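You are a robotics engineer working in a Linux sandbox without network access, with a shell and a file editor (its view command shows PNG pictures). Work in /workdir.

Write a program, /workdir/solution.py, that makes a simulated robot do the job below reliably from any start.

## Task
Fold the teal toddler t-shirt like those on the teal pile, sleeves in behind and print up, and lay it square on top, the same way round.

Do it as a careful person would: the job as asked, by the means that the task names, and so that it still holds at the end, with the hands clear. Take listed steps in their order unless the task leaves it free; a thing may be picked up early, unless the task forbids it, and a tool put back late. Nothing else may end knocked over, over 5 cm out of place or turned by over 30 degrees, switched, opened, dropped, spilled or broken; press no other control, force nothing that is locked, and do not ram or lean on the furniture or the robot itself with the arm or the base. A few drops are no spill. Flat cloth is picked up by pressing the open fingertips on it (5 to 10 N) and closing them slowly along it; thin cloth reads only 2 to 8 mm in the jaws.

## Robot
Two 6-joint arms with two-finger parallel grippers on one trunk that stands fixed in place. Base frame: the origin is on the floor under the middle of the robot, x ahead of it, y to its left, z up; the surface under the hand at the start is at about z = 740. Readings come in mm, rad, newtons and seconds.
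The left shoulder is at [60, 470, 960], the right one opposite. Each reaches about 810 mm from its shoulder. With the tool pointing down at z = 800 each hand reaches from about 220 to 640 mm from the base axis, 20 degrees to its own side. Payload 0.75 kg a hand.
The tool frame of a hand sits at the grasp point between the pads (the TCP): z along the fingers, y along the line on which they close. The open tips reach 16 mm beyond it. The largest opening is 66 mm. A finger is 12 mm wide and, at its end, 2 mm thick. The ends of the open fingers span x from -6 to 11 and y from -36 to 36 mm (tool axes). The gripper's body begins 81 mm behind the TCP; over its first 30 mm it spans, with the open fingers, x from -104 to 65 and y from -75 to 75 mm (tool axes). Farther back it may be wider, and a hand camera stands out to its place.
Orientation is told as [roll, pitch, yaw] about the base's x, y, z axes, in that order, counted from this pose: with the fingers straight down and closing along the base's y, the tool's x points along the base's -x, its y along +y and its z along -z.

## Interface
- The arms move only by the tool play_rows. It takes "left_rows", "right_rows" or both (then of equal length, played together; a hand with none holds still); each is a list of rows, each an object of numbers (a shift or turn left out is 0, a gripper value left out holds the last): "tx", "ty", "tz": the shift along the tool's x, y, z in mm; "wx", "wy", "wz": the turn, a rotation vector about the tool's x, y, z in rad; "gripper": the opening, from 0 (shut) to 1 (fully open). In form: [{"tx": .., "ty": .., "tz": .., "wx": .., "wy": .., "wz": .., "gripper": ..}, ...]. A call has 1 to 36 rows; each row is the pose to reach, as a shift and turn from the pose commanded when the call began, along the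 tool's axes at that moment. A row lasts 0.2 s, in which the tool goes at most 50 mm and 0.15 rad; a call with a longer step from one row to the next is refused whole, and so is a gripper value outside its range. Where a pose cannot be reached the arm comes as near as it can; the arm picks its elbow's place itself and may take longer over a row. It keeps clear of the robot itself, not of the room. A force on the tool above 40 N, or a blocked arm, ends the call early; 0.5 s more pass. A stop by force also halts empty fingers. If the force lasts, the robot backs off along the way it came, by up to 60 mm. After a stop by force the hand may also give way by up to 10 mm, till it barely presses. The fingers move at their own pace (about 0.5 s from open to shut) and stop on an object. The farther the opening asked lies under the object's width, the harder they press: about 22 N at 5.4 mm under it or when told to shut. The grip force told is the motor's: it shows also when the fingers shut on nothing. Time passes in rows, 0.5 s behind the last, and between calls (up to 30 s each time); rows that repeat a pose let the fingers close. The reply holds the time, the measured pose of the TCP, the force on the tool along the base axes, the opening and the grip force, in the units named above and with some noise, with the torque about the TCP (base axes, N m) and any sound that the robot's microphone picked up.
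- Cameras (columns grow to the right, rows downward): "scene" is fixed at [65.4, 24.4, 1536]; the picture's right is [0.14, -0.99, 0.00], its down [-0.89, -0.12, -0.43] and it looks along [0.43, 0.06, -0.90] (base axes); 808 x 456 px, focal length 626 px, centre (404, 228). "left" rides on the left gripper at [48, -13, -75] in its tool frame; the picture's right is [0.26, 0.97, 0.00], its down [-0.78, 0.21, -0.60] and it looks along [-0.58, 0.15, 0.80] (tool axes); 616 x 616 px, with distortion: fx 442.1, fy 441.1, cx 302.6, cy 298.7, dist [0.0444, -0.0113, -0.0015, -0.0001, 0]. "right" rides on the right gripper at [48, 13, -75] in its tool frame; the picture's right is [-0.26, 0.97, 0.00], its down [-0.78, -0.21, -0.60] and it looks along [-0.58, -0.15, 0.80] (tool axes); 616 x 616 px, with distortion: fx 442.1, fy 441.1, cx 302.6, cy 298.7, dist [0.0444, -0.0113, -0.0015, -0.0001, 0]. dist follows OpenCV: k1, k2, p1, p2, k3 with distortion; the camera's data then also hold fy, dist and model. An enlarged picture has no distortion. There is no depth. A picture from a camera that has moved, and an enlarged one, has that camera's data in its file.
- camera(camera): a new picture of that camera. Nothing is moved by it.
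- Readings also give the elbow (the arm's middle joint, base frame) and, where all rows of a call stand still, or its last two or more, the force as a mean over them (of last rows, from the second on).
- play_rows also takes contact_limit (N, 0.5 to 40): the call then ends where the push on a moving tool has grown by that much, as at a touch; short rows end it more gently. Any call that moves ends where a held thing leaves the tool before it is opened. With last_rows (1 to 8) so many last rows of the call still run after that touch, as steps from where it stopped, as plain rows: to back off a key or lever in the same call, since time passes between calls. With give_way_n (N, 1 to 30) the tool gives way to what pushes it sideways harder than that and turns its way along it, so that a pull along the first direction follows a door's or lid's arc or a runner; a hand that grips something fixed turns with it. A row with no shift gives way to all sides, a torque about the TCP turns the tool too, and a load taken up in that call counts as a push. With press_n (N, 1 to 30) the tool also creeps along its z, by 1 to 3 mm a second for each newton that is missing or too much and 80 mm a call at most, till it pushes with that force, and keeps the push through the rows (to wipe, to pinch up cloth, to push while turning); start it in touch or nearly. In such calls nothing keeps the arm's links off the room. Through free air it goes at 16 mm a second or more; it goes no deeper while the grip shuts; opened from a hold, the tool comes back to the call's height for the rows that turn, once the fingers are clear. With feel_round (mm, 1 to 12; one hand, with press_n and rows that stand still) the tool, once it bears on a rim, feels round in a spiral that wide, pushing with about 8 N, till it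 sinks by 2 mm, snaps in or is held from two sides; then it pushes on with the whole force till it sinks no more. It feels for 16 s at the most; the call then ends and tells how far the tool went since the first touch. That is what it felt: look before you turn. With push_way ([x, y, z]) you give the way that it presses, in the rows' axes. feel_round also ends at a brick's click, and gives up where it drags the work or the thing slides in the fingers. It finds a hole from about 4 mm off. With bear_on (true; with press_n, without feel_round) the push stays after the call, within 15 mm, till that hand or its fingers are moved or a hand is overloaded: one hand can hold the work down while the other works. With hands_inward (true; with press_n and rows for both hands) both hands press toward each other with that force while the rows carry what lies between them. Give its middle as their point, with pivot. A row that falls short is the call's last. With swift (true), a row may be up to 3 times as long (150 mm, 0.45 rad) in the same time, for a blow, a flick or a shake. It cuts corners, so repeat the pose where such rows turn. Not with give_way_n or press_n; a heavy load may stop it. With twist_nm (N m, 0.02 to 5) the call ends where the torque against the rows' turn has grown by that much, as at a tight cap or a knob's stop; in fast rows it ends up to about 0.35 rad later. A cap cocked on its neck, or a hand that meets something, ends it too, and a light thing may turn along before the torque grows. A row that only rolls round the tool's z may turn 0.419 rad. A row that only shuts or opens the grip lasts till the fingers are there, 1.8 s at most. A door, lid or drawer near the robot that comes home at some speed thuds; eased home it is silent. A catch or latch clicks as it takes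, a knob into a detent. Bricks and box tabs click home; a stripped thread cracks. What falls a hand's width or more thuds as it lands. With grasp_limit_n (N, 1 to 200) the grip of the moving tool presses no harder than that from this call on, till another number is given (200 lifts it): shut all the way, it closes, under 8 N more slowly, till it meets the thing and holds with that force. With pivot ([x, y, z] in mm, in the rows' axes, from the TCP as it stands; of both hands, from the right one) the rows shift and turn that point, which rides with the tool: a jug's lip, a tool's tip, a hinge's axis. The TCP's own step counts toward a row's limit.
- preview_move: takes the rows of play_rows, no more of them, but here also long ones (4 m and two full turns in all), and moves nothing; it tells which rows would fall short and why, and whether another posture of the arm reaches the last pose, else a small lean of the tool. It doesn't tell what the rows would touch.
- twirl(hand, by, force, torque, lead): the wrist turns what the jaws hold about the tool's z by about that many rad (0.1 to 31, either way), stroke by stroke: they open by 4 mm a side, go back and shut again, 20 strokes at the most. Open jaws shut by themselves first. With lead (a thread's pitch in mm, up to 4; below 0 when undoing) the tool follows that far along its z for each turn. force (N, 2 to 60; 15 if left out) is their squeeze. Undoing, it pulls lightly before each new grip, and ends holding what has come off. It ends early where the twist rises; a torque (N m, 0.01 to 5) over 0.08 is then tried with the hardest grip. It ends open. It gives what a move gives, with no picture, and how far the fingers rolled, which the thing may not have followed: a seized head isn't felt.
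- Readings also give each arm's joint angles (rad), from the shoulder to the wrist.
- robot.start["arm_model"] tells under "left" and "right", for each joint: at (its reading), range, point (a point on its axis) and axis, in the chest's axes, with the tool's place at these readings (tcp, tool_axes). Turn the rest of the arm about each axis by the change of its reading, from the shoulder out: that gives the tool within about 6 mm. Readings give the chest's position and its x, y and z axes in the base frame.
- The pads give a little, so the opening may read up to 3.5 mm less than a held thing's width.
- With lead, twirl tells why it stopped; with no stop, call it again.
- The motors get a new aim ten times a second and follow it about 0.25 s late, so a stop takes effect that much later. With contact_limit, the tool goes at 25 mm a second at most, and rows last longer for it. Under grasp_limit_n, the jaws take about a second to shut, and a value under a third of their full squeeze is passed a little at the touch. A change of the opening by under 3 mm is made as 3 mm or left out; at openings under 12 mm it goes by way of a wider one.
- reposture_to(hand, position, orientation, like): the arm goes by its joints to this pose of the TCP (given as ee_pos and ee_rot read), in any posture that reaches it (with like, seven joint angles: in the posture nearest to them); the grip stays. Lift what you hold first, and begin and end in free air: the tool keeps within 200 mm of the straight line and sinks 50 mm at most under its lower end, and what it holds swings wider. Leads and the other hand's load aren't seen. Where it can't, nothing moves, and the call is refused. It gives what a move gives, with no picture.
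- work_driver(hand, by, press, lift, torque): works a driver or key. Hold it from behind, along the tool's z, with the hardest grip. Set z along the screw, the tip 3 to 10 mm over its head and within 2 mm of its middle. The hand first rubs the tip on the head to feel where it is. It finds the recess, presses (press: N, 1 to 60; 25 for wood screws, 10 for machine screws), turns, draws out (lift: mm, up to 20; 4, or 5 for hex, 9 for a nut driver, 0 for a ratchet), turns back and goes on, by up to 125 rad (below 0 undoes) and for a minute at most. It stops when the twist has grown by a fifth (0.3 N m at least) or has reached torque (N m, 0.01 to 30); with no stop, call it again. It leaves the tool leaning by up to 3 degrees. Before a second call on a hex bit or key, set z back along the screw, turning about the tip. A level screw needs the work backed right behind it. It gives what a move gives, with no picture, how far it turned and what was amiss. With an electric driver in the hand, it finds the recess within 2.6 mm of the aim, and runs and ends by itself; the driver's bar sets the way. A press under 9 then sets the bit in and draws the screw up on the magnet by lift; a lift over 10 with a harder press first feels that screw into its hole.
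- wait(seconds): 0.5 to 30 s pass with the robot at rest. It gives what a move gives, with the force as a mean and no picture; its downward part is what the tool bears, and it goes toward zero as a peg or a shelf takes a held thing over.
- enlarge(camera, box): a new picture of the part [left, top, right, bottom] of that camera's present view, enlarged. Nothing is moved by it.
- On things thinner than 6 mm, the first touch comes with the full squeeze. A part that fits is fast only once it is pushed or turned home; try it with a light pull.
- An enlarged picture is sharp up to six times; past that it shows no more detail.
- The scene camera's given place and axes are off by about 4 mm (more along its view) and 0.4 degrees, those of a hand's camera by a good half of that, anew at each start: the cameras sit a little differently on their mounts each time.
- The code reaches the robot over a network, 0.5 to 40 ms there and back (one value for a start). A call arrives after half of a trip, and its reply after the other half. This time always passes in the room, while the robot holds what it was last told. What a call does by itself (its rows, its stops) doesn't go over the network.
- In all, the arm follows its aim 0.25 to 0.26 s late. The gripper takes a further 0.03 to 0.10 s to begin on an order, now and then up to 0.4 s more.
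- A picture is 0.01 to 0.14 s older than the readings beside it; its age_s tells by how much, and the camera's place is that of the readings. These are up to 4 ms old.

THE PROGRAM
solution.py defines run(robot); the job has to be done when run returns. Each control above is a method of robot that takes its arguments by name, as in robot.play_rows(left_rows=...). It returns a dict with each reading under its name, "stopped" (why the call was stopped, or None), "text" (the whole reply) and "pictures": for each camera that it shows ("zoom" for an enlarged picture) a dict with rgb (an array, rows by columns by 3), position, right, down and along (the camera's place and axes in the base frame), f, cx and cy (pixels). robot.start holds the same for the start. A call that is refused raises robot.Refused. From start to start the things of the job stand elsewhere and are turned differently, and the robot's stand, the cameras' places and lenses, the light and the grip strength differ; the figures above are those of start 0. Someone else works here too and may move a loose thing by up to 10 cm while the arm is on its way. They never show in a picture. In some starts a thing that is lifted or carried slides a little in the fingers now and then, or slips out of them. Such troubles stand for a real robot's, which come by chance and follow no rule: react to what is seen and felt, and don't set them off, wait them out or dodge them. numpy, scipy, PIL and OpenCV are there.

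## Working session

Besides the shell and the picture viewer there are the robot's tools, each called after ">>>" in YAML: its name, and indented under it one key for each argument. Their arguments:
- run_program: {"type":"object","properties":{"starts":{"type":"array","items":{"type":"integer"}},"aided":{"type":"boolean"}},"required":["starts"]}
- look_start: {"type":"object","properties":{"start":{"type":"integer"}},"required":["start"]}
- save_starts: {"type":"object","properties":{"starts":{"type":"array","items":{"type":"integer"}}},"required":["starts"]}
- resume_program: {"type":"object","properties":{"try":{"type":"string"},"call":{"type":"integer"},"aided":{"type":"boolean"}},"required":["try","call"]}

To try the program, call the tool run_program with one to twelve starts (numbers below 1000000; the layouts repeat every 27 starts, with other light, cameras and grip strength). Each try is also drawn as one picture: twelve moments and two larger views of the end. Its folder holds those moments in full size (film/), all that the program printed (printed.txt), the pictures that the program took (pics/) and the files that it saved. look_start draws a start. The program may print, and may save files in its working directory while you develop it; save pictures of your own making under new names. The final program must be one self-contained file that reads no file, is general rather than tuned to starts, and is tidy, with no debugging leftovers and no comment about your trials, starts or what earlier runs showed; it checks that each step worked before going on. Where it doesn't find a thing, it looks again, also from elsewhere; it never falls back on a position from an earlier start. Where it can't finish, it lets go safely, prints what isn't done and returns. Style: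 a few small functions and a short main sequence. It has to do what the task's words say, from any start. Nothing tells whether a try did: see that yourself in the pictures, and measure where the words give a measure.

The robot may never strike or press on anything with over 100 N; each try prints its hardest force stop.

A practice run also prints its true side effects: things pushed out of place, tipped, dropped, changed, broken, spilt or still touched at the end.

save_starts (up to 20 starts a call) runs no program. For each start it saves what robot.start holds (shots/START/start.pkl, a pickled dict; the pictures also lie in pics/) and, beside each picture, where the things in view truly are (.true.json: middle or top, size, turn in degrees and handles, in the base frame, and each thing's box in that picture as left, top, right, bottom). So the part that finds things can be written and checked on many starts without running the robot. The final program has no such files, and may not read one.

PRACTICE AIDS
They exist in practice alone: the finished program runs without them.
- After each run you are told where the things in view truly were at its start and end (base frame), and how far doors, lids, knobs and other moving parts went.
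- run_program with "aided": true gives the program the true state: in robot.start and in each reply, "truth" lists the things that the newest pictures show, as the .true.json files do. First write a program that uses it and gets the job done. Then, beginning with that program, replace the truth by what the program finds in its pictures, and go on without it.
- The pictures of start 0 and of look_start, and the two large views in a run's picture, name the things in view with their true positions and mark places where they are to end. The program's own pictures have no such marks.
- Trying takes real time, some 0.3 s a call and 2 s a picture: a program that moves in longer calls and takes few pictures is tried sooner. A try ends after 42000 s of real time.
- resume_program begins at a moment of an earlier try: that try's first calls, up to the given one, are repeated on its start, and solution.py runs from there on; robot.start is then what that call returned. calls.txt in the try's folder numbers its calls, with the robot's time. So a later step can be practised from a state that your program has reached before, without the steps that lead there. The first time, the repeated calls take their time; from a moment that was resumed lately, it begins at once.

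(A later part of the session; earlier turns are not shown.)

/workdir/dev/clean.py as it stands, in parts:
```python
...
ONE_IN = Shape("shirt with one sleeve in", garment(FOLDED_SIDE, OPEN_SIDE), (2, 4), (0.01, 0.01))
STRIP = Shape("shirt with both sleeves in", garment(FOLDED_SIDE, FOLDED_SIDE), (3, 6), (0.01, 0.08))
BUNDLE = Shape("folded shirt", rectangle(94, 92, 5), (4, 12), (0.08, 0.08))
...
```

View /workdir/m.png

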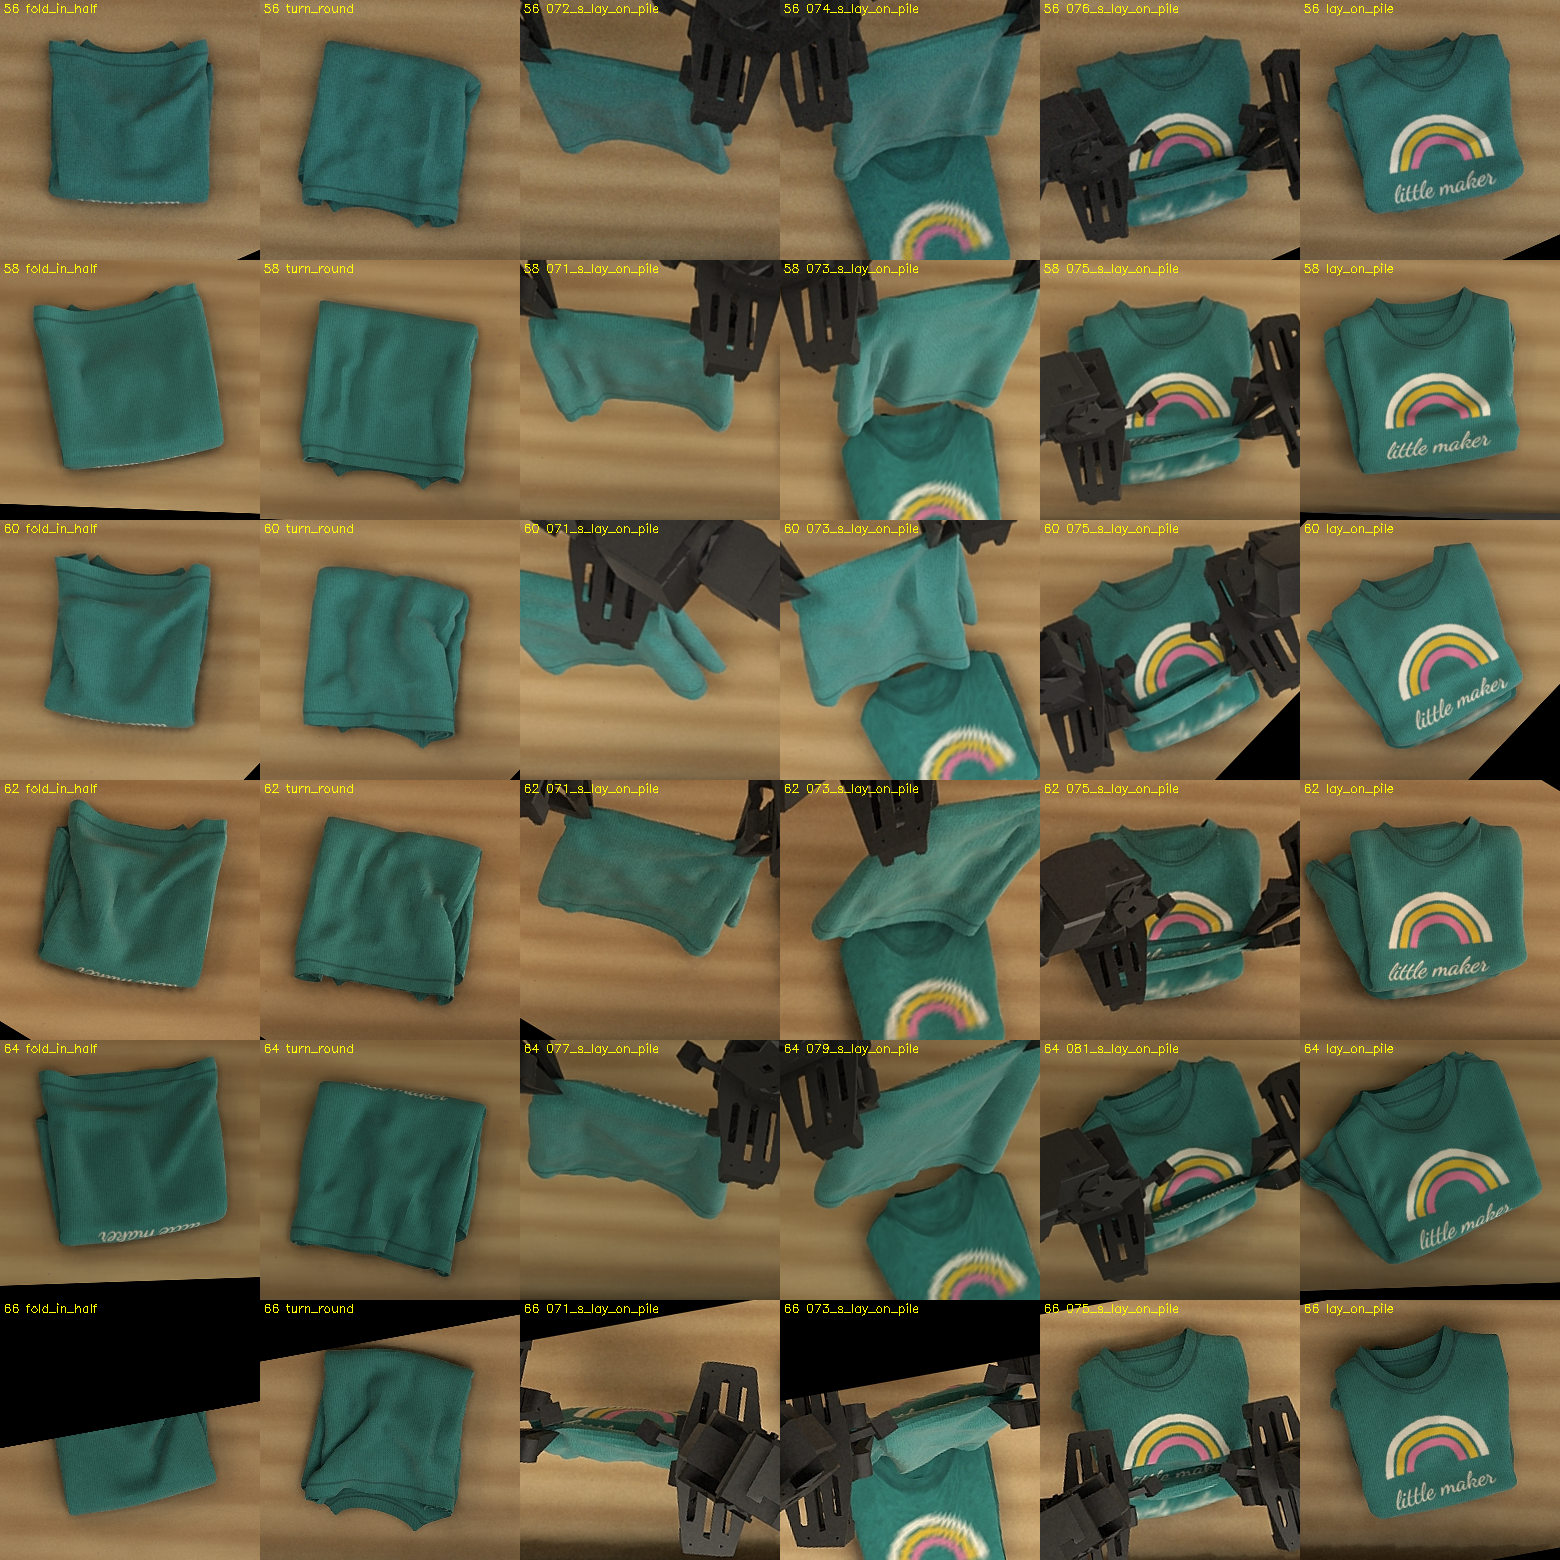

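```bash
cd /workdir; python3 dev/g.py 026 all '*_s_fold_in_half.see:0,*_l_fold_in_half*,*_r_fold_in_half*,fold_in_half' 8 235 200; for s in 56 60 62 64 63; do echo == $s; grep -A300 'fold_in_half.see' runs/026_start$s/log.txt | head -20 | grep -v 'pic left\|pic right\|check_unm' | sed 's/fold_in_half//; s/folded:.*//; s/shirt with both sleeves in//; s/ F=\[[^]]*\]//g' | awk 'NR!=1&&NR!=5'| cut -c1-170 | head -13; done; grep 'out of reach, ' runs/026_start63/log.txt | cut -c1-300 | head -2
```

```text
== 56
   find  [1. 1.] exp [283.   8.] -1 -> [283.   8.] -1.4 size [386. 181.]
   edge -1.2
#33 t=55.1 .pinch L [295  84 762] e=[4 1 5] g=34.6/0 R [291 -67 762] e=[1 3 8] g=35.0/0  
   edge 0.2
   edge 9.7
#37 t=57.1 .pinch L [291  82 728] e=[ 7 -4 15] g=34.3/0 R [280 -70 728] e=[ 4  6 14] g=34.6/0  
#38 t=58.6 .pinch L [308  82 728] e=[ 1 -8 16] g=5.3/19 R [297 -70 728] e=[ 0  9 14] g=8.9/2  
#39 t=61.6  L [317  85 950] e=[ -2   3 -18] g=4.6/17 R [313 -70 950] e=[ -2  -1 -12] g=4.3/19  
#40 pic scene  teal t:[412.0, 3.0, 798.0],None c=[[309.0, -70.0, 947.0], [315.0, 83.0, 939.0]] n=[564.0, 3.0, 742.0] 
#41 t=65.6  L [549  79 762] e=[-3  0  2] g=4.6/17 R [545 -75 762] e=[-2  4  2] g=4.3/19  
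#42 t=67.3  L [574  85 820] e=[ -9   3 -29] g=21.8/0 R [570 -82 820] e=[ -7  -1 -24] g=22.4/0  
#44 pic scene .see teal t:[474.0, 0.0, 752.0],None c=[[569.0, -70.0, 759.0], [576.0, 66.0, 752.0]] n=[568.0, 2.0, 742.0] 
   find folded shirt [1. 1.] exp [484.   4.] -1 -> [483.  -0.] -1.2 size [177. 183.]
== 60
   find  [1. 1.] exp [283.  31.] -7 -> [283.  31.] -7.0 size [389. 171.]
   edge -0.8
#33 t=49.7 .pinch L [302  99 762] e=[1 1 9] g=34.2/0 R [284 -41 762] e=[ 4 -2  4] g=34.0/0  
   edge -2.4
   edge -0.3
#37 t=51.5 .pinch L [303  98 728] e=[ 4 -4 15] g=34.0/0 R [281 -38 728] e=[ 7  5 14] g=34.0/0  
#38 t=53.1 .pinch L [320  96 728] e=[ 2 -8 16] g=4.8/15 R [298 -40 728] e=[ 2  9 15] g=3.4/23  
#39 t=56.0  L [330  98 950] e=[ -3   1 -14] g=4.8/15 R [312 -46 950] e=[ -2  -1 -16] g=2.9/23  
#40 pic scene  teal t:[418.0, 12.0, 799.0],None c=[[309.0, -46.0, 940.0], [326.0, 95.0, 944.0]] n=[569.0, -6.0, 742.0] 
#41 t=60.2  L [560  69 762] e=[-3 -4  4] g=4.8/15 R [543 -74 762] e=[0 1 3] g=2.9/23  
#42 t=62.0  L [586  72 820] e=[ -6   2 -29] g=21.8/0 R [567 -83 820] e=[ -8  -4 -25] g=22.1/0  
#44 pic scene .see teal t:[481.0, 3.0, 753.0],None c=[[567.0, -75.0, 754.0], [579.0, 62.0, 764.0]] n=[575.0, -7.0, 742.0] 
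   find folded shirt [1. 1.] exp [483.   6.] -7 -> [491.   6.] -7.0 size [177. 168.]
== 62
   find  [1. 1.] exp [291.  35.] -10 -> [291.  35.] -10.1 size [393. 184.]
   edge -0.4
#33 t=53.9 .pinch L [314 109 762] e=[2 0 7] g=33.8/0 R [287 -42 762] e=[ 1 -2  5] g=35.0/0  
   edge 14.1
   edge 3.7
#37 t=55.9 .pinch L [298 111 728] e=[ 5 -5 12] g=33.8/0 R [282 -39 728] e=[ 5  3 15] g=35.0/0  
#38 t=57.5 .pinch L [315 108 728] e=[ 1 -7 12] g=4.2/16 R [299 -42 728] e=[ 0  9 16] g=6.5/9  
#39 t=60.4  L [332 108 950] e=[ -3  -1 -12] g=3.8/15 R [304 -47 950] e=[ -2  -1 -16] g=4.9/22  
#40 pic scene  teal t:[411.0, 15.0, 801.0],None c=[[302.0, -41.0, 941.0], [327.0, 102.0, 953.0]] n=[559.0, -13.0, 742.0] 
#41 t=64.4  L [559  67 762] e=[-4 -3  2] g=3.8/15 R [532 -88 762] e=[-3  5  4] g=4.9/22  
#42 t=66.7  L [585  69 820] e=[ -6   1 -27] g=22.0/0 R [555 -98 820] e=[ -8   0 -25] g=22.0/0  
#44 pic scene .see teal t:[476.0, 2.0, 752.0],None c=[[564.0, -85.0, 760.0], [589.0, 56.0, 750.0]] n=[566.0, -10.0, 742.0] 
   find folded shirt [1. 1.] exp [487.   0.] -10 -> [491.   2.] -9.6 size [176. 190.]
== 64
   find  [0.93 0.99] exp [282. -20.] 7 -> [283. -23.] 8.0 size [392. 190.]
   edge -2.4
#37 t=59.8 .pinch L [283  58 762] e=[3 2 6] g=33.8/0 R [ 305 -100  762] e=[ 1 -1  6] g=33.1/0  
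   edge 16.3
   edge -1.9
#41 t=61.8 .pinch L [263  54 728] e=[ 4 -6 10] g=33.8/0 R [305 -99 728] e=[ 2  0 16] g=34.6/3  
#42 t=62.7 .pinch L [263  54 723] e=[ 5 -7 14] g=33.4/0  
#43 t=64.2 .pinch L [280  56 723] e=[ 0 -9 14] g=3.0/15 R [322 -97 728] e=[ 2  8 17] g=3.0/21  
#44 t=67.1  L [302  63 950] e=[ -3   2 -14] g=3.0/14 R [325 -99 950] e=[ -2   1 -15] g=3.0/21  
#45 pic scene  teal t:[401.0, -4.0, 801.0],None c=[[323.0, -104.0, 942.0], [295.0, 73.0, 961.0]] n=[547.0, 25.0, 742.0] 
#46 t=71.1  L [531  95 762] e=[-2 -5  4] g=3.0/16 R [554 -67 762] e=[-4  4  3] g=3.0/21  
#47 t=72.8  L [555 104 820] e=[ -6   2 -25] g=22.0/0 R [580 -70 820] e=[ -5  -3 -27] g=22.0/0  
#49 pic scene .see teal t:[466.0, 4.0, 751.0],None c=[[576.0, -72.0, 756.0], [569.0, 99.0, 747.0]] n=[550.0, 27.0, 742.0] 
== 63
   find  [1. 1.] exp [294.  37.] -12 -> [294.  37.] -11.9 size [384. 174.]
   edge -1.1
#33 t=53.7 .pinch L [319 106 762] e=[3 0 5] g=33.8/0 R [289 -35 762] e=[1 2 9] g=35.1/0  
   edge 11.0
   edge 2.2
#37 t=55.8 .pinch L [305 108 728] e=[10 -7 21] g=33.4/0 R [285 -37 728] e=[ 4  6 14] g=34.9/0  
#38 t=57.3 .pinch L [322 105 728] e=[  6 -10  22] g=4.8/26 R [302 -40 728] e=[-1  9 14] g=3.8/27  
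#39 t=60.2  L [339 104 950] e=[ -2   1 -16] g=4.6/26 R [308 -41 950] e=[ -3   0 -15] g=3.6/26  
#40 pic scene  teal t:[419.0, -1.0, 798.0],None c=[[304.0, -36.0, 942.0], [338.0, 101.0, 936.0]] n=[567.0, -36.0, 742.0] 
#41 t=64.4  L [566  56 762] e=[ 2 -2  5] g=4.6/26 R [536 -89 762] e=[-1  4  3] g=3.6/26  
#42 t=66.2  L [592  56 820] e=[ -3   2 -17] g=21.6/0 R [ 559 -100  820] e=[ -7   0 -27] g=21.6/0  
#44 pic scene .see teal t:[489.0, -11.0, 752.0],None c=[[557.0, -90.0, 764.0], [600.0, 37.0, 759.0]] n=[579.0, -47.0, 742.0] 
   find folded shirt [1. 1.] exp [491.  -4.] -12 -> [494. -10.] -16.1 size [177. 181.]
```

View /workdir/m.png

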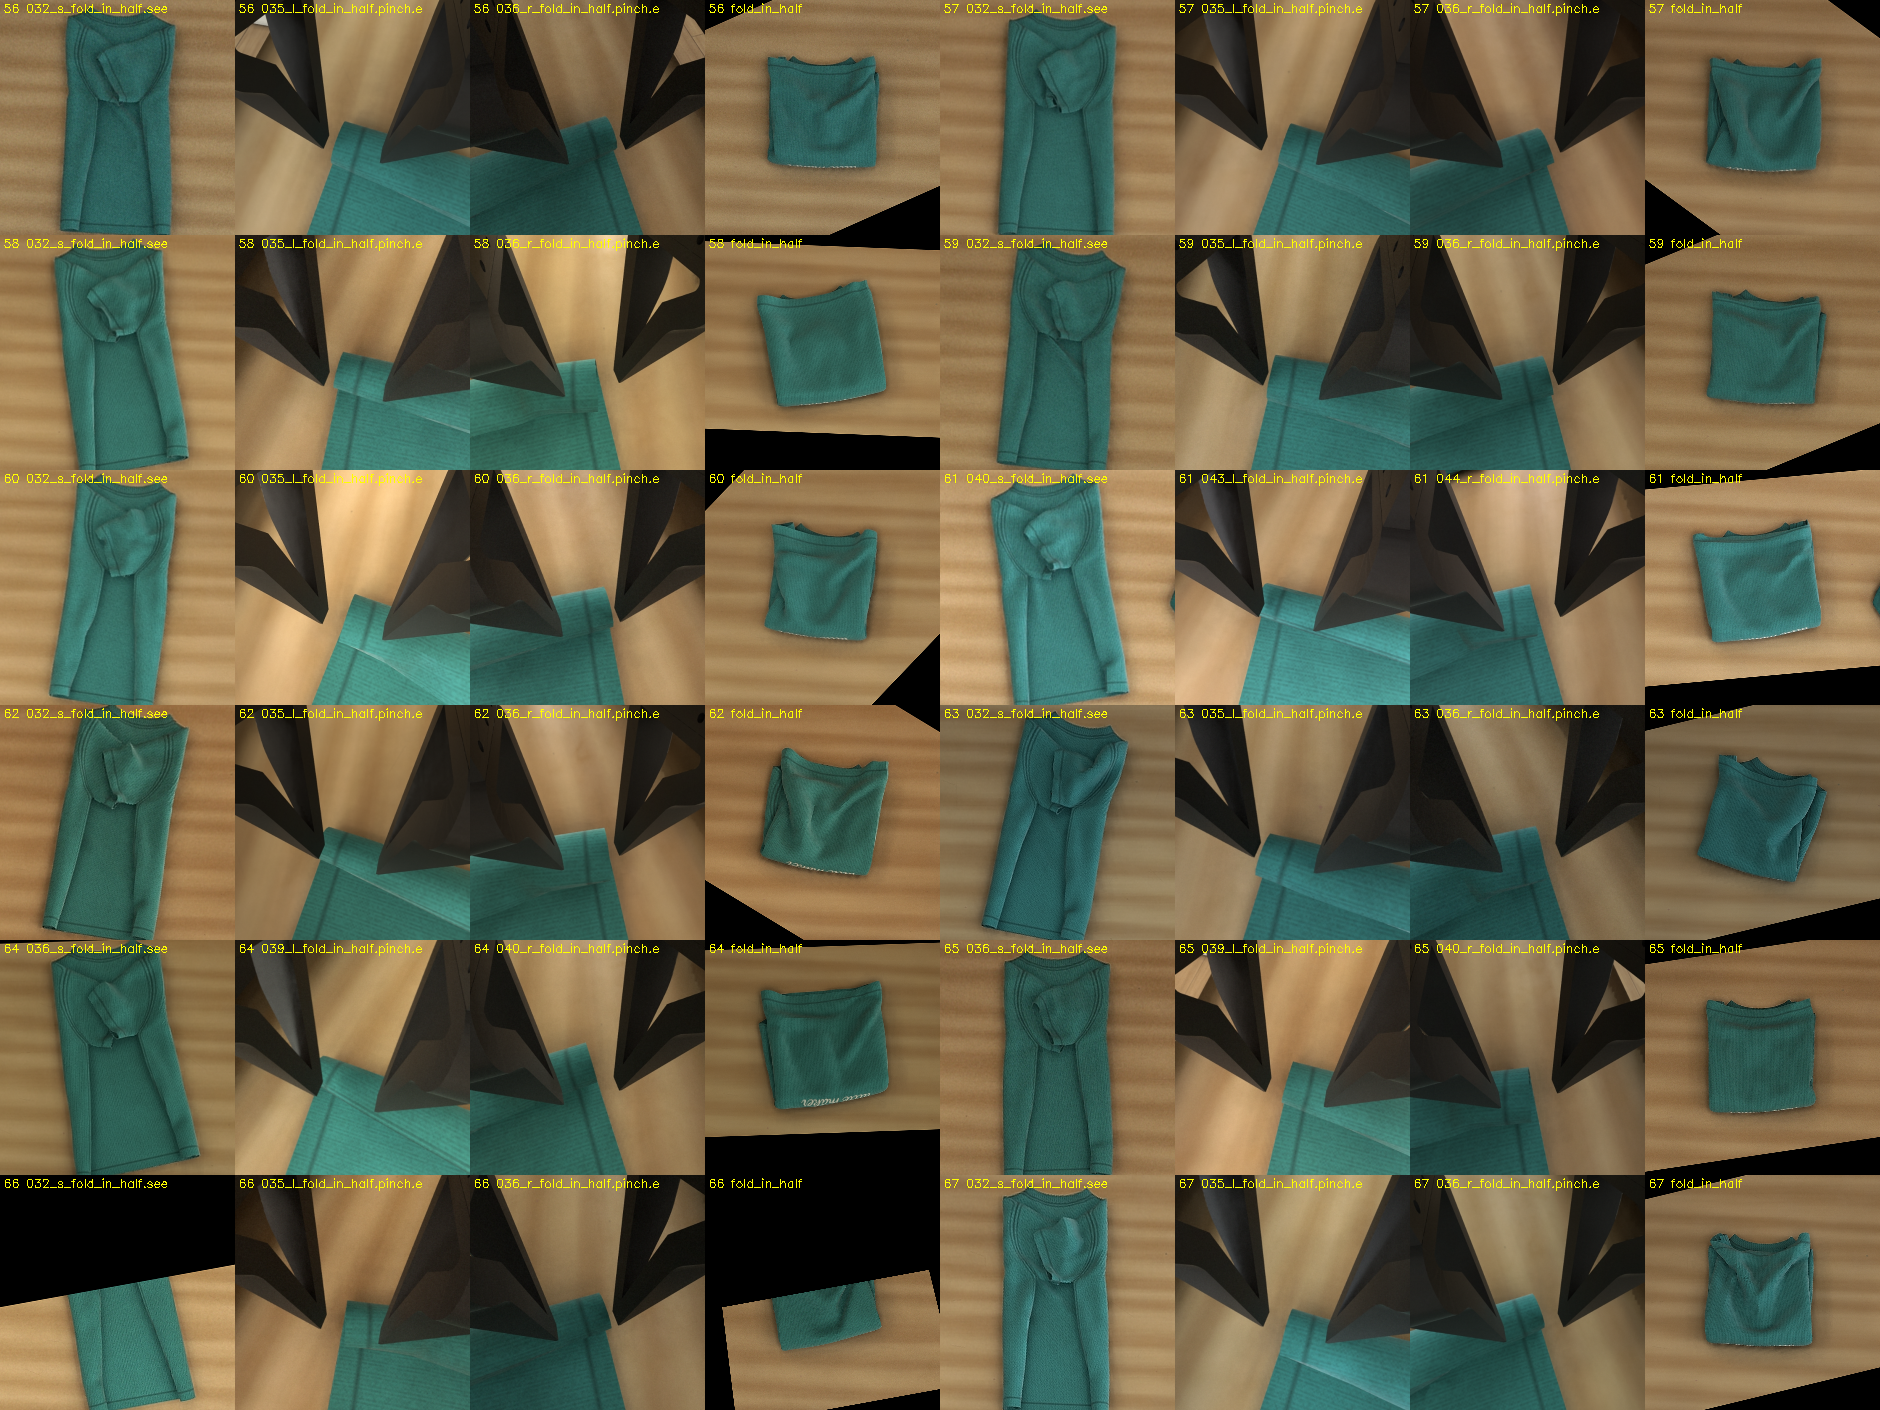

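```bash
cd /workdir; ls; ls dev; ls runs | tail -20; cat src/a_head.py src/b_vision.py
```

```text
__pycache__
dev
m.png
pics
runs
shots
solution.py
src
start0
build.sh
cal1.pkl
cal1.py
cal2.py
clean.py
cover.py
d_steps_N.py
dry.py
dry2.py
e1.py
e10.py
e11.py
e12.py
e13.py
e14.py
e2.py
e3.py
e4.py
e5.py
e6.py
e7.py
e8.py
e9.py
g.py
grid.py
hook.py
kin.py
lib.py
lib2.py
mont.py
p1.py
t1.py
t2.py
t3.py
t4.py
t5.py
tpl.py
v1.py
vis.py
025_start31
025_start32
025_start33
025_start34
025_start35
025_start36
025_start37
025_start38
026_start56
026_start57
026_start58
026_start59
026_start60
026_start61
026_start62
026_start63
026_start64
026_start65
026_start66
026_start67
"""Fold the teal t-shirt and lay it square on the teal pile.

The shirt lies on its front. Both sides are folded in by their sleeves, the
collar half is folded over the hem half, and the bundle is turned round on the
table. It takes two hands to carry and only one reaches the pile, so the pile
is slid over, the shirt is laid on it, and the pile is slid back to its place.

Lengths are in mm and angles in degrees. On a garment, u points from the hem to
the collar and v to the left of that.
"""
from collections import namedtuple

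import cv2
import numpy as np
from scipy.optimize import least_squares
from scipy.spatial.transform import Rotation

TABLE = 740.0
UP = np.array([0.0, 0.0, 1.0])
SIDE = {"left": 1, "right": -1}


class Trouble(Exception):
    """A step did not go as it should."""


# ---------------------------------------------------------------- geometry

def heading(yaw):
    return np.array([np.cos(np.radians(yaw)), np.sin(np.radians(yaw)), 0.0])


def wrap(angle):
    return (angle + 180) % 360 - 180


def blend(a, b, share):
    return a + share * (b - a)


class Frame:
    """A place and a direction on the table."""

    def __init__(self, place, yaw):
        self.place, self.yaw = np.array(place[:2], float), float(yaw)

    def axis(self, angle=0):
        return heading(self.yaw + angle)

    def at(self, u, v, height=0):
        return np.append(self.place, TABLE + height) + u * self.axis() + v * self.axis(90)

    def local(self, points):
        return (np.asarray(points)[..., :2] - self.place) @ np.array([self.axis(), self.axis(90)])[:, :2].T

    def toward(self, other, share):
        return Frame(blend(self.place, other.place, share), self.yaw + share * wrap(other.yaw - self.yaw))

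    def close_to(self, other, distance, angle):
        return np.linalg.norm(self.place - other.place) < distance and abs(wrap(self.yaw - other.yaw)) < angle


# ---------------------------------------------------------------- shapes

Shape = namedtuple("Shape", "name outline heights stretch")
Found = namedtuple("Found", "frame scale rim motif")
Rim = namedtuple("Rim", "points normals")

HALF_WIDTH = 90
SHIRT_LENGTH = 385
PILE_HEIGHT = 41
OPEN_SIDE = [(0, 150), (233, 150), (217, 188), (297, 238), (308, 229), (355, 142)]
FOLDED_SIDE = [(0, HALF_WIDTH), (376, HALF_WIDTH)]
COLLAR = [(388, 62), (399, 50), (389, 32), (385, 12)]


def garment(left, right):
    return np.array(left + COLLAR + [(u, -v) for u, v in reversed(right + COLLAR)], float)


def rectangle(u, v, corner):
    quarter = np.array([(u - corner, v), (u, v - corner)], float)
    return np.vstack([quarter, quarter[::-1] * (1, -1), -quarter, quarter[::-1] * (-1, 1)])


FLAT = Shape("open shirt", garment(OPEN_SIDE, OPEN_SIDE), (2, 3), (0.01, 0.01))
ONE_IN = Shape("shirt with one sleeve in", garment(FOLDED_SIDE, OPEN_SIDE), (2, 4), (0.01, 0.01))
STRIP = Shape("shirt with both sleeves in", garment(FOLDED_SIDE, FOLDED_SIDE), (3, 6), (0.01, 0.08))
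BUNDLE = Shape("folded shirt", rectangle(94, 92, 5), (4, 12), (0.08, 0.08))
PILE = Shape("pile", rectangle(93, 86, 10), (8, 34), (0.03, 0.03))
FULL_PILE = Shape("pile with the shirt on it", rectangle(97, 92, 8), (8, 48), (0.05, 0.05))


# ---------------------------------------------------------------- seeing

def project(picture, points):
    offset = points - picture["position"]
    depth = np.maximum(offset @ picture["along"], 1e-3)
    x, y = offset @ picture["right"] / depth, offset @ picture["down"] / depth
    k1, k2, p1, p2, k3 = picture.get("dist", np.zeros(5))
    r = np.minimum(x * x + y * y, 2.5)
    radial = 1 + k1 * r + k2 * r ** 2 + k3 * r ** 3
    x, y = x * radial + 2 * p1 * x * y + p2 * (r + 2 * x * x), y * radial + p1 * (r + 2 * y * y) + 2 * p2 * x * y
    return picture["cx"] + picture["f"] * x, picture["cy"] + picture.get("fy", picture["f"]) * y


class Plan:
    """A picture laid flat around a place: where it shows cloth, print and bare table."""

    def __init__(self, picture, place, radius, heights, step):
        self.camera, self.heights, self.step = np.array(picture["position"]), heights, step
        span = np.arange(-radius, radius + step, step)
        self.grid = np.stack(np.meshgrid(place[0] + span, place[1] + span, TABLE + np.mean(heights),
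                                         indexing="ij"), -1)[:, :, 0]
        column, row = (np.clip(c - 0.5, -9, 9999).astype(np.float32) for c in project(picture, self.grid))
        smooth = cv2.GaussianBlur(picture["rgb"].astype(np.float32), (0, 0), 1.0)
        red, green, blue = cv2.remap(smooth, column, row, cv2.INTER_LINEAR).transpose(2, 0, 1)
        teal = self.sift((green - red) / (green + red + 8) > 0.10, cv2.MORPH_OPEN, 3)
        blobs = cv2.findContours(self.sift(teal, cv2.MORPH_CLOSE, 6), cv2.RETR_EXTERNAL, cv2.CHAIN_APPROX_NONE)[0]
        self.cloth = cv2.drawContours(np.zeros(teal.shape, np.uint8), blobs, -1, 1, -1) > 0
        self.print = self.cloth & (teal == 0) & (red > np.median(green[teal > 0]) if teal.any() else False)
        wood = ((red - blue) / (red + blue + 8) > 0.13) & (red > 0.4 * np.percentile(smooth[..., 0], 90))
        self.bare = self.sift(wood & (self.sift(self.cloth, cv2.MORPH_CLOSE, 30) == 0), cv2.MORPH_OPEN, 3) > 0

    def sift(self, mask, operation, size):
        width = int(size / self.step / 2 + 0.5) * 2 + 1
        return cv2.morphologyEx(mask.astype(np.uint8), operation, np.ones((width, width), np.uint8))

    def rim(self):
        """Where cloth borders on bare table. The camera sees the foot of near edges and the top of far ones."""
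        cloth = self.cloth.astype(np.uint8)
        cells = np.argwhere(cloth > cv2.erode(cloth, cv2.getStructuringElement(cv2.MORPH_CROSS, (3, 3))))
        slope = np.stack(np.gradient(cv2.GaussianBlur(cloth.astype(np.float32), (0, 0), 3 / self.step)), -1)
        normals = -slope[tuple(cells.T)]
        normals /= np.linalg.norm(normals, axis=1, keepdims=True) + 1e-9
        beyond = np.rint(cells + normals * np.array([5, 10])[:, None, None] / self.step).astype(int)
        real = self.bare[tuple(np.clip(beyond, 0, len(cloth) - 1).T)].any(1)
        points, normals = self.grid[tuple(cells[real].T)], normals[real]
        near = ((points - self.camera)[:, :2] * normals).sum(1) < 0
        return Rim(self.raised(points, np.where(near, *self.heights)) + normals * self.step / 2, normals)

    def raised(self, points, height):
        """Where things that show at these points of the plan are, if they lie at this height."""
        rays = points - self.camera
        return (self.camera + rays * ((TABLE + height - self.camera[2]) / rays[:, 2])[:, None])[:, :2]

    def search(self, outline, yaws, place, reach):
        """The frame in which the outline best parts cloth from table."""
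        votes = (self.cloth.astype(np.float32) - self.bare)[::2, ::2]
        grid, step = self.grid[::2, ::2, :2], 2 * self.step
        allowed = np.linalg.norm(grid - place, axis=-1) < reach
        middle = (outline.max(0) + outline.min(0)) / 2
        half = int(np.linalg.norm(outline - middle, axis=1).max() / step) + 8
        best = None
        for yaw in yaws:
            corners = Frame((0, 0), -yaw).local(outline - middle)[:, ::-1] / step + half
            inside = cv2.fillPoly(np.zeros((2 * half + 1,) * 2, np.float32), [np.rint(corners).astype(np.int32)], 1)
            stencil = cv2.dilate(inside, np.ones((11, 11))) * -1 + inside * 2
            score = np.where(allowed, cv2.filter2D(votes, -1, stencil, borderType=cv2.BORDER_CONSTANT), -np.inf)
            cell = np.unravel_index(score.argmax(), score.shape)
            if best is None or score[cell] > best[0]:
                best = score[cell], Frame(Frame(grid[cell], yaw).at(*-middle), yaw)
        return best[1]

    def match(self, frame, outline):
        """The shares of a band along the outline that are seen, and that show cloth within and table without."""
        cells, cloth, bare = self.grid[::3, ::3].reshape(-1, 3), self.cloth[::3, ::3].ravel(), self.bare[::3, ::3].ravel()
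        outside = np.min([off_outline(frame.local(self.raised(cells, height)), outline) for height in self.heights], 0)
        band = (abs(outside) > 12) & (abs(outside) < 28)
        seen = band & (cloth | bare)
        return seen.sum() / band.sum(), (seen & (cloth == (outside < 0))).sum() / (seen.sum() + 1)


def off_outline(points, outline):
    """How far each point lies outside the outline."""
    sides = np.roll(outline, -1, 0) - outline
    offsets = points[:, None] - outline
    offsets -= np.clip((offsets * sides).sum(-1) / (sides * sides).sum(-1), 0, 1)[..., None] * sides
    nearest = np.linalg.norm(offsets, axis=-1).argmin(1)
    offsets, sides = offsets[np.arange(len(points)), nearest], sides[nearest]
    return np.linalg.norm(offsets, axis=1) * np.sign(sides[:, 0] * offsets[:, 1] - sides[:, 1] * offsets[:, 0])


def find(picture, shape, expected, reach=130, turn=32):
    """The shape near where it is expected, or None."""
    middle = expected.at(*(shape.outline.max(0) + shape.outline.min(0)) / 2)[:2]
    plan = Plan(picture, middle, reach + np.ptp(shape.outline, axis=0).max() * 0.75, shape.heights, 2)
    rough = plan.search(shape.outline, expected.yaw + np.arange(-turn, turn + 1, 4), middle, reach)
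    rim = plan.rim()
    points = rim.points[abs(off_outline(rough.local(rim.points), shape.outline)) < 25]
    if len(points) < 90:
        return None

    def cost(guess):
        misfit = off_outline(Frame(guess, guess[2]).local(points), shape.outline * guess[3:])
        return np.r_[np.arcsinh(misfit / 2), 4 * (guess[3:] - 1) / shape.stretch, (guess[:2] - rough.place) / 20]

    best = least_squares(cost, [*rough.place, rough.yaw, 1, 1], x_scale=[1, 1, 0.3, 0.005, 0.005]).x
    frame, scale = Frame(best, best[2]), best[3:]
    seen, agreeing = plan.match(frame, shape.outline * scale)
    if seen < 0.35 or agreeing < 0.94:
        return None
    motif = plan.raised(plan.grid[plan.print], shape.heights[1] + 6)
    return Found(frame, scale, rim, motif[off_outline(frame.local(motif), shape.outline) < 15])


def edge_offset(rim, point, outward, half_span, most=25):
    """How far beyond the point the cloth's edge with this outward direction runs, or None if it isn't seen."""
    along, across = Frame(point, np.degrees(np.arctan2(outward[1], outward[0]))).local(rim.points).T
    fits = (rim.normals @ outward[:2] > 0.9) & (abs(across) < half_span) & (abs(along) < most)
    return np.median(along[fits]) if fits.sum() >= 6 else None
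```

```bash
cd /workdir; cat src/c_arms.py; cat dev/hook.py dev/v1.py dev/build.sh
```

```text
# ---------------------------------------------------------------- moving

Way = namedtuple("Way", "tip axes opening step", defaults=(None, None, None, 45))

SHOULDER = {hand: np.array([60.0, 470.0 * side, 960.0]) for hand, side in SIDE.items()}
STRAIGHT_DOWN = np.diag([-1.0, 1.0, -1.0])
TCP_TO_TIP, WRIST_TO_TIP = 16, 216
FULL_OPENING = 66
MOST_ROWS, MOST_TURN = 36, 0.14


def lean(axes, toward, angle):
    """Lean the hand's body toward a level direction."""
    hinge = np.cross(UP, toward)
    return Rotation.from_rotvec(hinge / np.linalg.norm(hinge) * np.radians(angle)).as_matrix() @ axes


def downward(yaw, forward=0):
    """Fingers down and camera facing along yaw, with the body leaning that way."""
    return lean(Rotation.from_euler("z", yaw, degrees=True).as_matrix() @ STRAIGHT_DOWN, heading(yaw), forward)


def within_reach(hand, tip, axes):
    """The same axes, leaning toward the shoulder as far as the arm needs to get there."""
    for angle in np.arange(0, 40, 0.5):
        leaning = lean(axes, SHOULDER[hand] - tip, angle)
        wrist = tip - WRIST_TO_TIP * leaning[:, 2] - SHOULDER[hand]
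        if np.hypot(np.hypot(*wrist[:2]) - 302, wrist[2] - 46) < 294 or np.hypot(*wrist[:2]) < 302:
            break
    return leaning


def between(a, b, share):
    turn = Rotation.from_matrix(a.axes.T @ b.axes).as_rotvec()
    return Way(blend(a.tip, b.tip, share), a.axes @ Rotation.from_rotvec(share * turn).as_matrix(),
               blend(a.opening, b.opening, share))


def row_count(a, b):
    turn = Rotation.from_matrix(a.axes.T @ b.axes).magnitude()
    return int(np.ceil(max(np.linalg.norm(b.tip - a.tip) / b.step, turn / MOST_TURN, 1)))


def row(start, way):
    shift = (way.tip - start.tip - TCP_TO_TIP * (way.axes - start.axes)[:, 2]) @ start.axes
    turn = Rotation.from_matrix(start.axes.T @ way.axes).as_rotvec()
    numbers = [*shift, *turn, np.clip(way.opening / FULL_OPENING, 0, 1)]
    return dict(zip(["tx", "ty", "tz", "wx", "wy", "wz", "gripper"], map(float, numbers)))


class Arms:
    """Both arms, each steered by the middle of its fingertips."""

    def __init__(self, robot):
        self.robot, self.reading = robot, robot.start
        self.aim = {hand: self.felt(hand) for hand in SIDE}

    def felt(self, hand):
        axes = Rotation.from_euler("xyz", self.reading[hand + "_ee_rot"]).as_matrix() @ STRAIGHT_DOWN
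        return Way(self.reading[hand + "_ee_pos"] + TCP_TO_TIP * axes[:, 2], axes, self.reading[hand + "_finger_gap"])

    def lag(self, hand):
        return self.aim[hand].tip - self.felt(hand).tip

    def pressing(self, hand):
        return self.reading[hand + "_contact_force"][2]

    def picture(self, camera):
        picture = self.robot.camera(camera=camera)["pictures"][camera]
        return {name: np.asarray(value) for name, value in picture.items()}

    def move(self, paths):
        """Take the hands through their waypoints in step. What a waypoint leaves out stays as it was."""
        here, plan = {hand: self.aim[hand] for hand in paths}, []
        for ways in zip(*paths.values()):
            there = {}
            for hand, way in zip(paths, ways):
                way = Way(*(old if new is None else new for old, new in zip(here[hand], way)))
                there[hand] = way._replace(axes=within_reach(hand, way.tip, way.axes))
            count = max(row_count(here[hand], there[hand]) for hand in paths)
            plan += [{hand: between(here[hand], there[hand], (k + 1) / count) for hand in paths} for k in range(count)]
            here = there
        for first in range(0, len(plan), MOST_ROWS):
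            self.play(plan[first:first + MOST_ROWS])

    def play(self, plan):
        self.reading = self.robot.play_rows(**{hand + "_rows": [row(self.aim[hand], ways[hand]) for ways in plan]
                                               for hand in plan[0]})
        self.aim.update(plan[-1])
        if self.reading["stopped"] or "out of reach" in self.reading["text"]:
            self.aim.update({hand: self.felt(hand)._replace(opening=way.opening) for hand, way in plan[-1].items()})
            raise Trouble(self.reading["stopped"] or "a place is out of reach")

    def park(self, hands=SIDE):
        self.move({hand: [Way(np.array([340, 400 * SIDE[hand], 950]), downward(70 * SIDE[hand], 10), 40)]
                   for hand in hands})

    def let_go(self):
        """Set down whatever hangs from the hands, open them and take them out of the way."""
        low = {hand: np.append(aim.tip[:2], min(aim.tip[2], TABLE + PILE_HEIGHT + 20)) if aim.opening < 1 else aim.tip
               for hand, aim in self.aim.items()}
        self.move({hand: [Way(tip, step=20), Way(opening=30), Way(), Way(np.append(tip[:2], max(tip[2], TABLE + 150)))]
                   for hand, tip in low.items()})
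        self.park()


def both(path):
    return {hand: path(side) for hand, side in SIDE.items()}


def attempt(arms, step, *arguments):
    """Every step begins by looking, so one that goes wrong can be begun again."""
    for tries_left in (2, 1, 0):
        try:
            return step(arms, *arguments)
        except Trouble:
            if not tries_left:
                raise
            arms.let_go()


# ---------------------------------------------------------------- looking

def middle_of(shape, frame):
    return frame.at(*(shape.outline.max(0) + shape.outline.min(0)) / 2)


def look_down(arms, shape, expected, height, reach=130, turn=32):
    """Look for the shape with the camera of the hand on its side."""
    spot = Frame(middle_of(shape, expected), (expected.yaw + 90) % 180 - 90)
    hand = "left" if spot.place[1] > 0 else "right"
    arms.move({hand: [Way(spot.at(-30, 0, height), downward(spot.yaw, 25), FULL_OPENING), Way()]})
    return find(arms.picture(hand), shape, expected, reach, turn)


def see(arms, shape, expected, reach=130, turn=32):
    """Find the shape from above, else with the hands out of the way, else with a hand's camera."""
    found = find(arms.picture("scene"), shape, expected, reach, turn)
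    if found is None:
        arms.park()
        found = find(arms.picture("scene"), shape, expected, reach, turn)
    if found is None:
        found = look_down(arms, shape, expected, 300, reach, turn)
        arms.park()
    if found is None:
        raise Trouble(f"the {shape.name} is not to be seen")
    return found


def spot_pile(arms, shape, expected=None):
    """The pile's frame, seen closely by the right hand."""
    found = expected and look_down(arms, shape, expected, 150)
    for place in (430, -400), (430, -540), (430, -260), (330, -400), (520, -400):
        if found:
            break
        found = look_down(arms, shape, Frame(place, 0), 290, 200, 48)
        found = found and look_down(arms, shape, found.frame, 150)
    if not found:
        raise Trouble(f"the {shape.name} is not to be seen")
    return found.frame


def check_unmoved(arms, shape, frame):
    found = find(arms.picture("scene"), shape, frame)
    if found and not found.frame.close_to(frame, 20, 8):
        raise Trouble(f"the {shape.name} has been moved")


def edge_shift(arms, hand, edge, outward, heights):
    """The shift that takes a hovering hand to the edge as its own camera sees it."""
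    offset = edge_offset(Plan(arms.picture(hand), edge, 70, heights, 1).rim(), edge, outward, 25)
    if offset is None:
        raise Trouble("the cloth's edge is not where it was")
    return offset * outward




# ======== dev hook
import os as _os, sys as _sys, pickle as _pickle, traceback as _tb
def _log(*a):
    with open('log.txt','a') as f: print(*a,file=f)
def _where():
    f=_sys._getframe(2); n=[]
    while f:
        c=f.f_code.co_name
        if c not in('attempt','run','_run','move','play','picture','fold_and_stack','<module>') and f.f_globals is globals() and c[0] not in '<_': n.append(c)
        f=f.f_back
    return '.'.join(n[::-1])
class _Proxy:
    def __init__(s,r): s.r=r; s.start=r.start; s.Refused=r.Refused; s.n=0; s.last=r.start; s.arms=None
    def keep(s,r,cam,name):
        pic=r['pictures'][cam]; cv2.imwrite(name+'.png',pic['rgb'][:,:,::-1])
        _pickle.dump({**{k:v for k,v in {**s.last,**r}.items() if k!='pictures'},'cam':'scene' if cam=='zoom' else cam,'pic':{k:v for k,v in pic.items() if k!='rgb'}},open(name+'.pkl','wb'))
    def camera(s,camera):
        r=s.r.camera(camera=camera); s.n+=1; w=_where(); s.keep(r,camera,'%03d_%s_%s'%(s.n,camera[0],w)); s.truth=r.get('truth',[])
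        if camera=='scene': s.scene={k:np.asarray(v) for k,v in r['pictures']['scene'].items()}
        _log(f'#{s.n} pic {camera} {w}',*[f"{t['name'][:6]}:{t['centre']},{t.get('yaw')}" +(f" c={t['own_corners'][:2]} n={t['neck']}" if 'neck' in t else '') for t in s.truth if camera=='scene' or 'spot' in w])
        return r
    def zoom(s,name,c,half=150,z=770):
        P=np.array([[c[0]+i*half,c[1]+j*half,z] for i in(-1,1) for j in(-1,1)]); uv=np.stack(project(s.scene,P),-1)
        lo=np.maximum(uv.min(0),0); hi=np.minimum(uv.max(0),[808,456])
        r=s.r.enlarge(camera='scene',box=[int(lo[0]),int(lo[1]),int(hi[0]),int(hi[1])]); s.n+=1; s.keep(r,'zoom',name)
    def play_rows(s,**kw):
        r=s.last=s.r.play_rows(**kw); s.n+=1; s.hands=[k[:-5] for k in kw if k.endswith('_rows')]; return r
    def __getattr__(s,k):
        def f(**kw):
            s.n+=1; r=getattr(s.r,k)(**kw); _log(f'#{s.n} {k}',r['stopped'],r['text'][:200] if k!='wait' else ''); return r
        return f
_play=Arms.play
def _logged_play(s,plan,*a,**k):
    try: _play(s,plan,*a,**k)
    finally:
        l=s.reading; w=_where()
        if not w.endswith('park') or l['stopped']:
            _log(f"#{s.robot.n} t={l['clock']:.1f} {w}",*[f"{h[0].upper()} {np.round(p.tip).astype(int)} e={np.round(s.felt(h).tip-p.tip).astype(int)} F={np.round(l[h+'_contact_force']).astype(int)} g={l[h+'_finger_gap']}/{l[h+'_gripper_force']:.0f}" for h,p in plan[-1].items()],l['stopped'] or '',' | '.join(x for x in l['text'].split('\n') if 'short' in x or 'sound' in x.lower())[:200])
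Arms.play=_logged_play
_find=find; _match=Plan.match; _q=[None]
def _logged_match(s,*a):
    r=_match(s,*a); _q[0]=np.round(r,2); return r
Plan.match=_logged_match
def find(picture,shape,expected,*a):
    _q[0]=None; f=_find(picture,shape,expected,*a)
    _log('   find',shape.name,_q[0],'exp',expected.place.round(),round(expected.yaw),'->',f and f'{f.frame.place.round()} {f.frame.yaw:.1f} size {(np.ptp(shape.outline,axis=0)*f.scale).round()}'+(f' motif {len(f.motif)} {f.frame.local(f.motif).mean(0).round()}' if len(f.motif)>50 else ''))
    return f
_edge=edge_offset
def edge_offset(*a,**k):
    r=_edge(*a,**k); _log('   edge',r if r is None else round(r,1)); return r
_init=Trouble.__init__
def _trouble(s,*a): _init(s,*a); _log('TROUBLE',_where(),*a)
Trouble.__init__=_trouble
def _after(name,where):
    f=globals()[name]
    def _g(arms,*a):
        r=f(arms,*a); arms.robot.zoom(name,where(r,*a)); return r
    globals()[name]=_g
_after('fold_in_half',lambda r,*a:r.place); _after('turn_round',lambda r,*a:r.place); _after('lay_on_pile',lambda r,b,p:p.frame.place)
_run=run
def run(robot):
    n=int(_os.getcwd().split('start')[-1]); globals().update(VARIANT(n)); _log('variant',VARIANT(n))
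    try: _run(_Proxy(robot))
    except Exception: _log(_tb.format_exc()[-900:])
def VARIANT(n):
    k=n%27
    b,d=[(20,12),(5,4),(30,20)][k//2%3]
    return dict(ONE_HAND_TURN=bool(k%2),LAY_BEYOND=b,LAY_DIP=d)
#!/bin/bash
# build.sh [variant file]: with an argument, a dev build
cd /workdir
cat src/a_head.py src/b_vision.py src/c_arms.py src/d_steps.py > dev/clean.py
if [ -n "$1" ]; then cat dev/clean.py dev/hook.py $1 > solution.py; else cp dev/clean.py solution.py; fi
python3 -m py_compile solution.py && wc -l dev/clean.py
```

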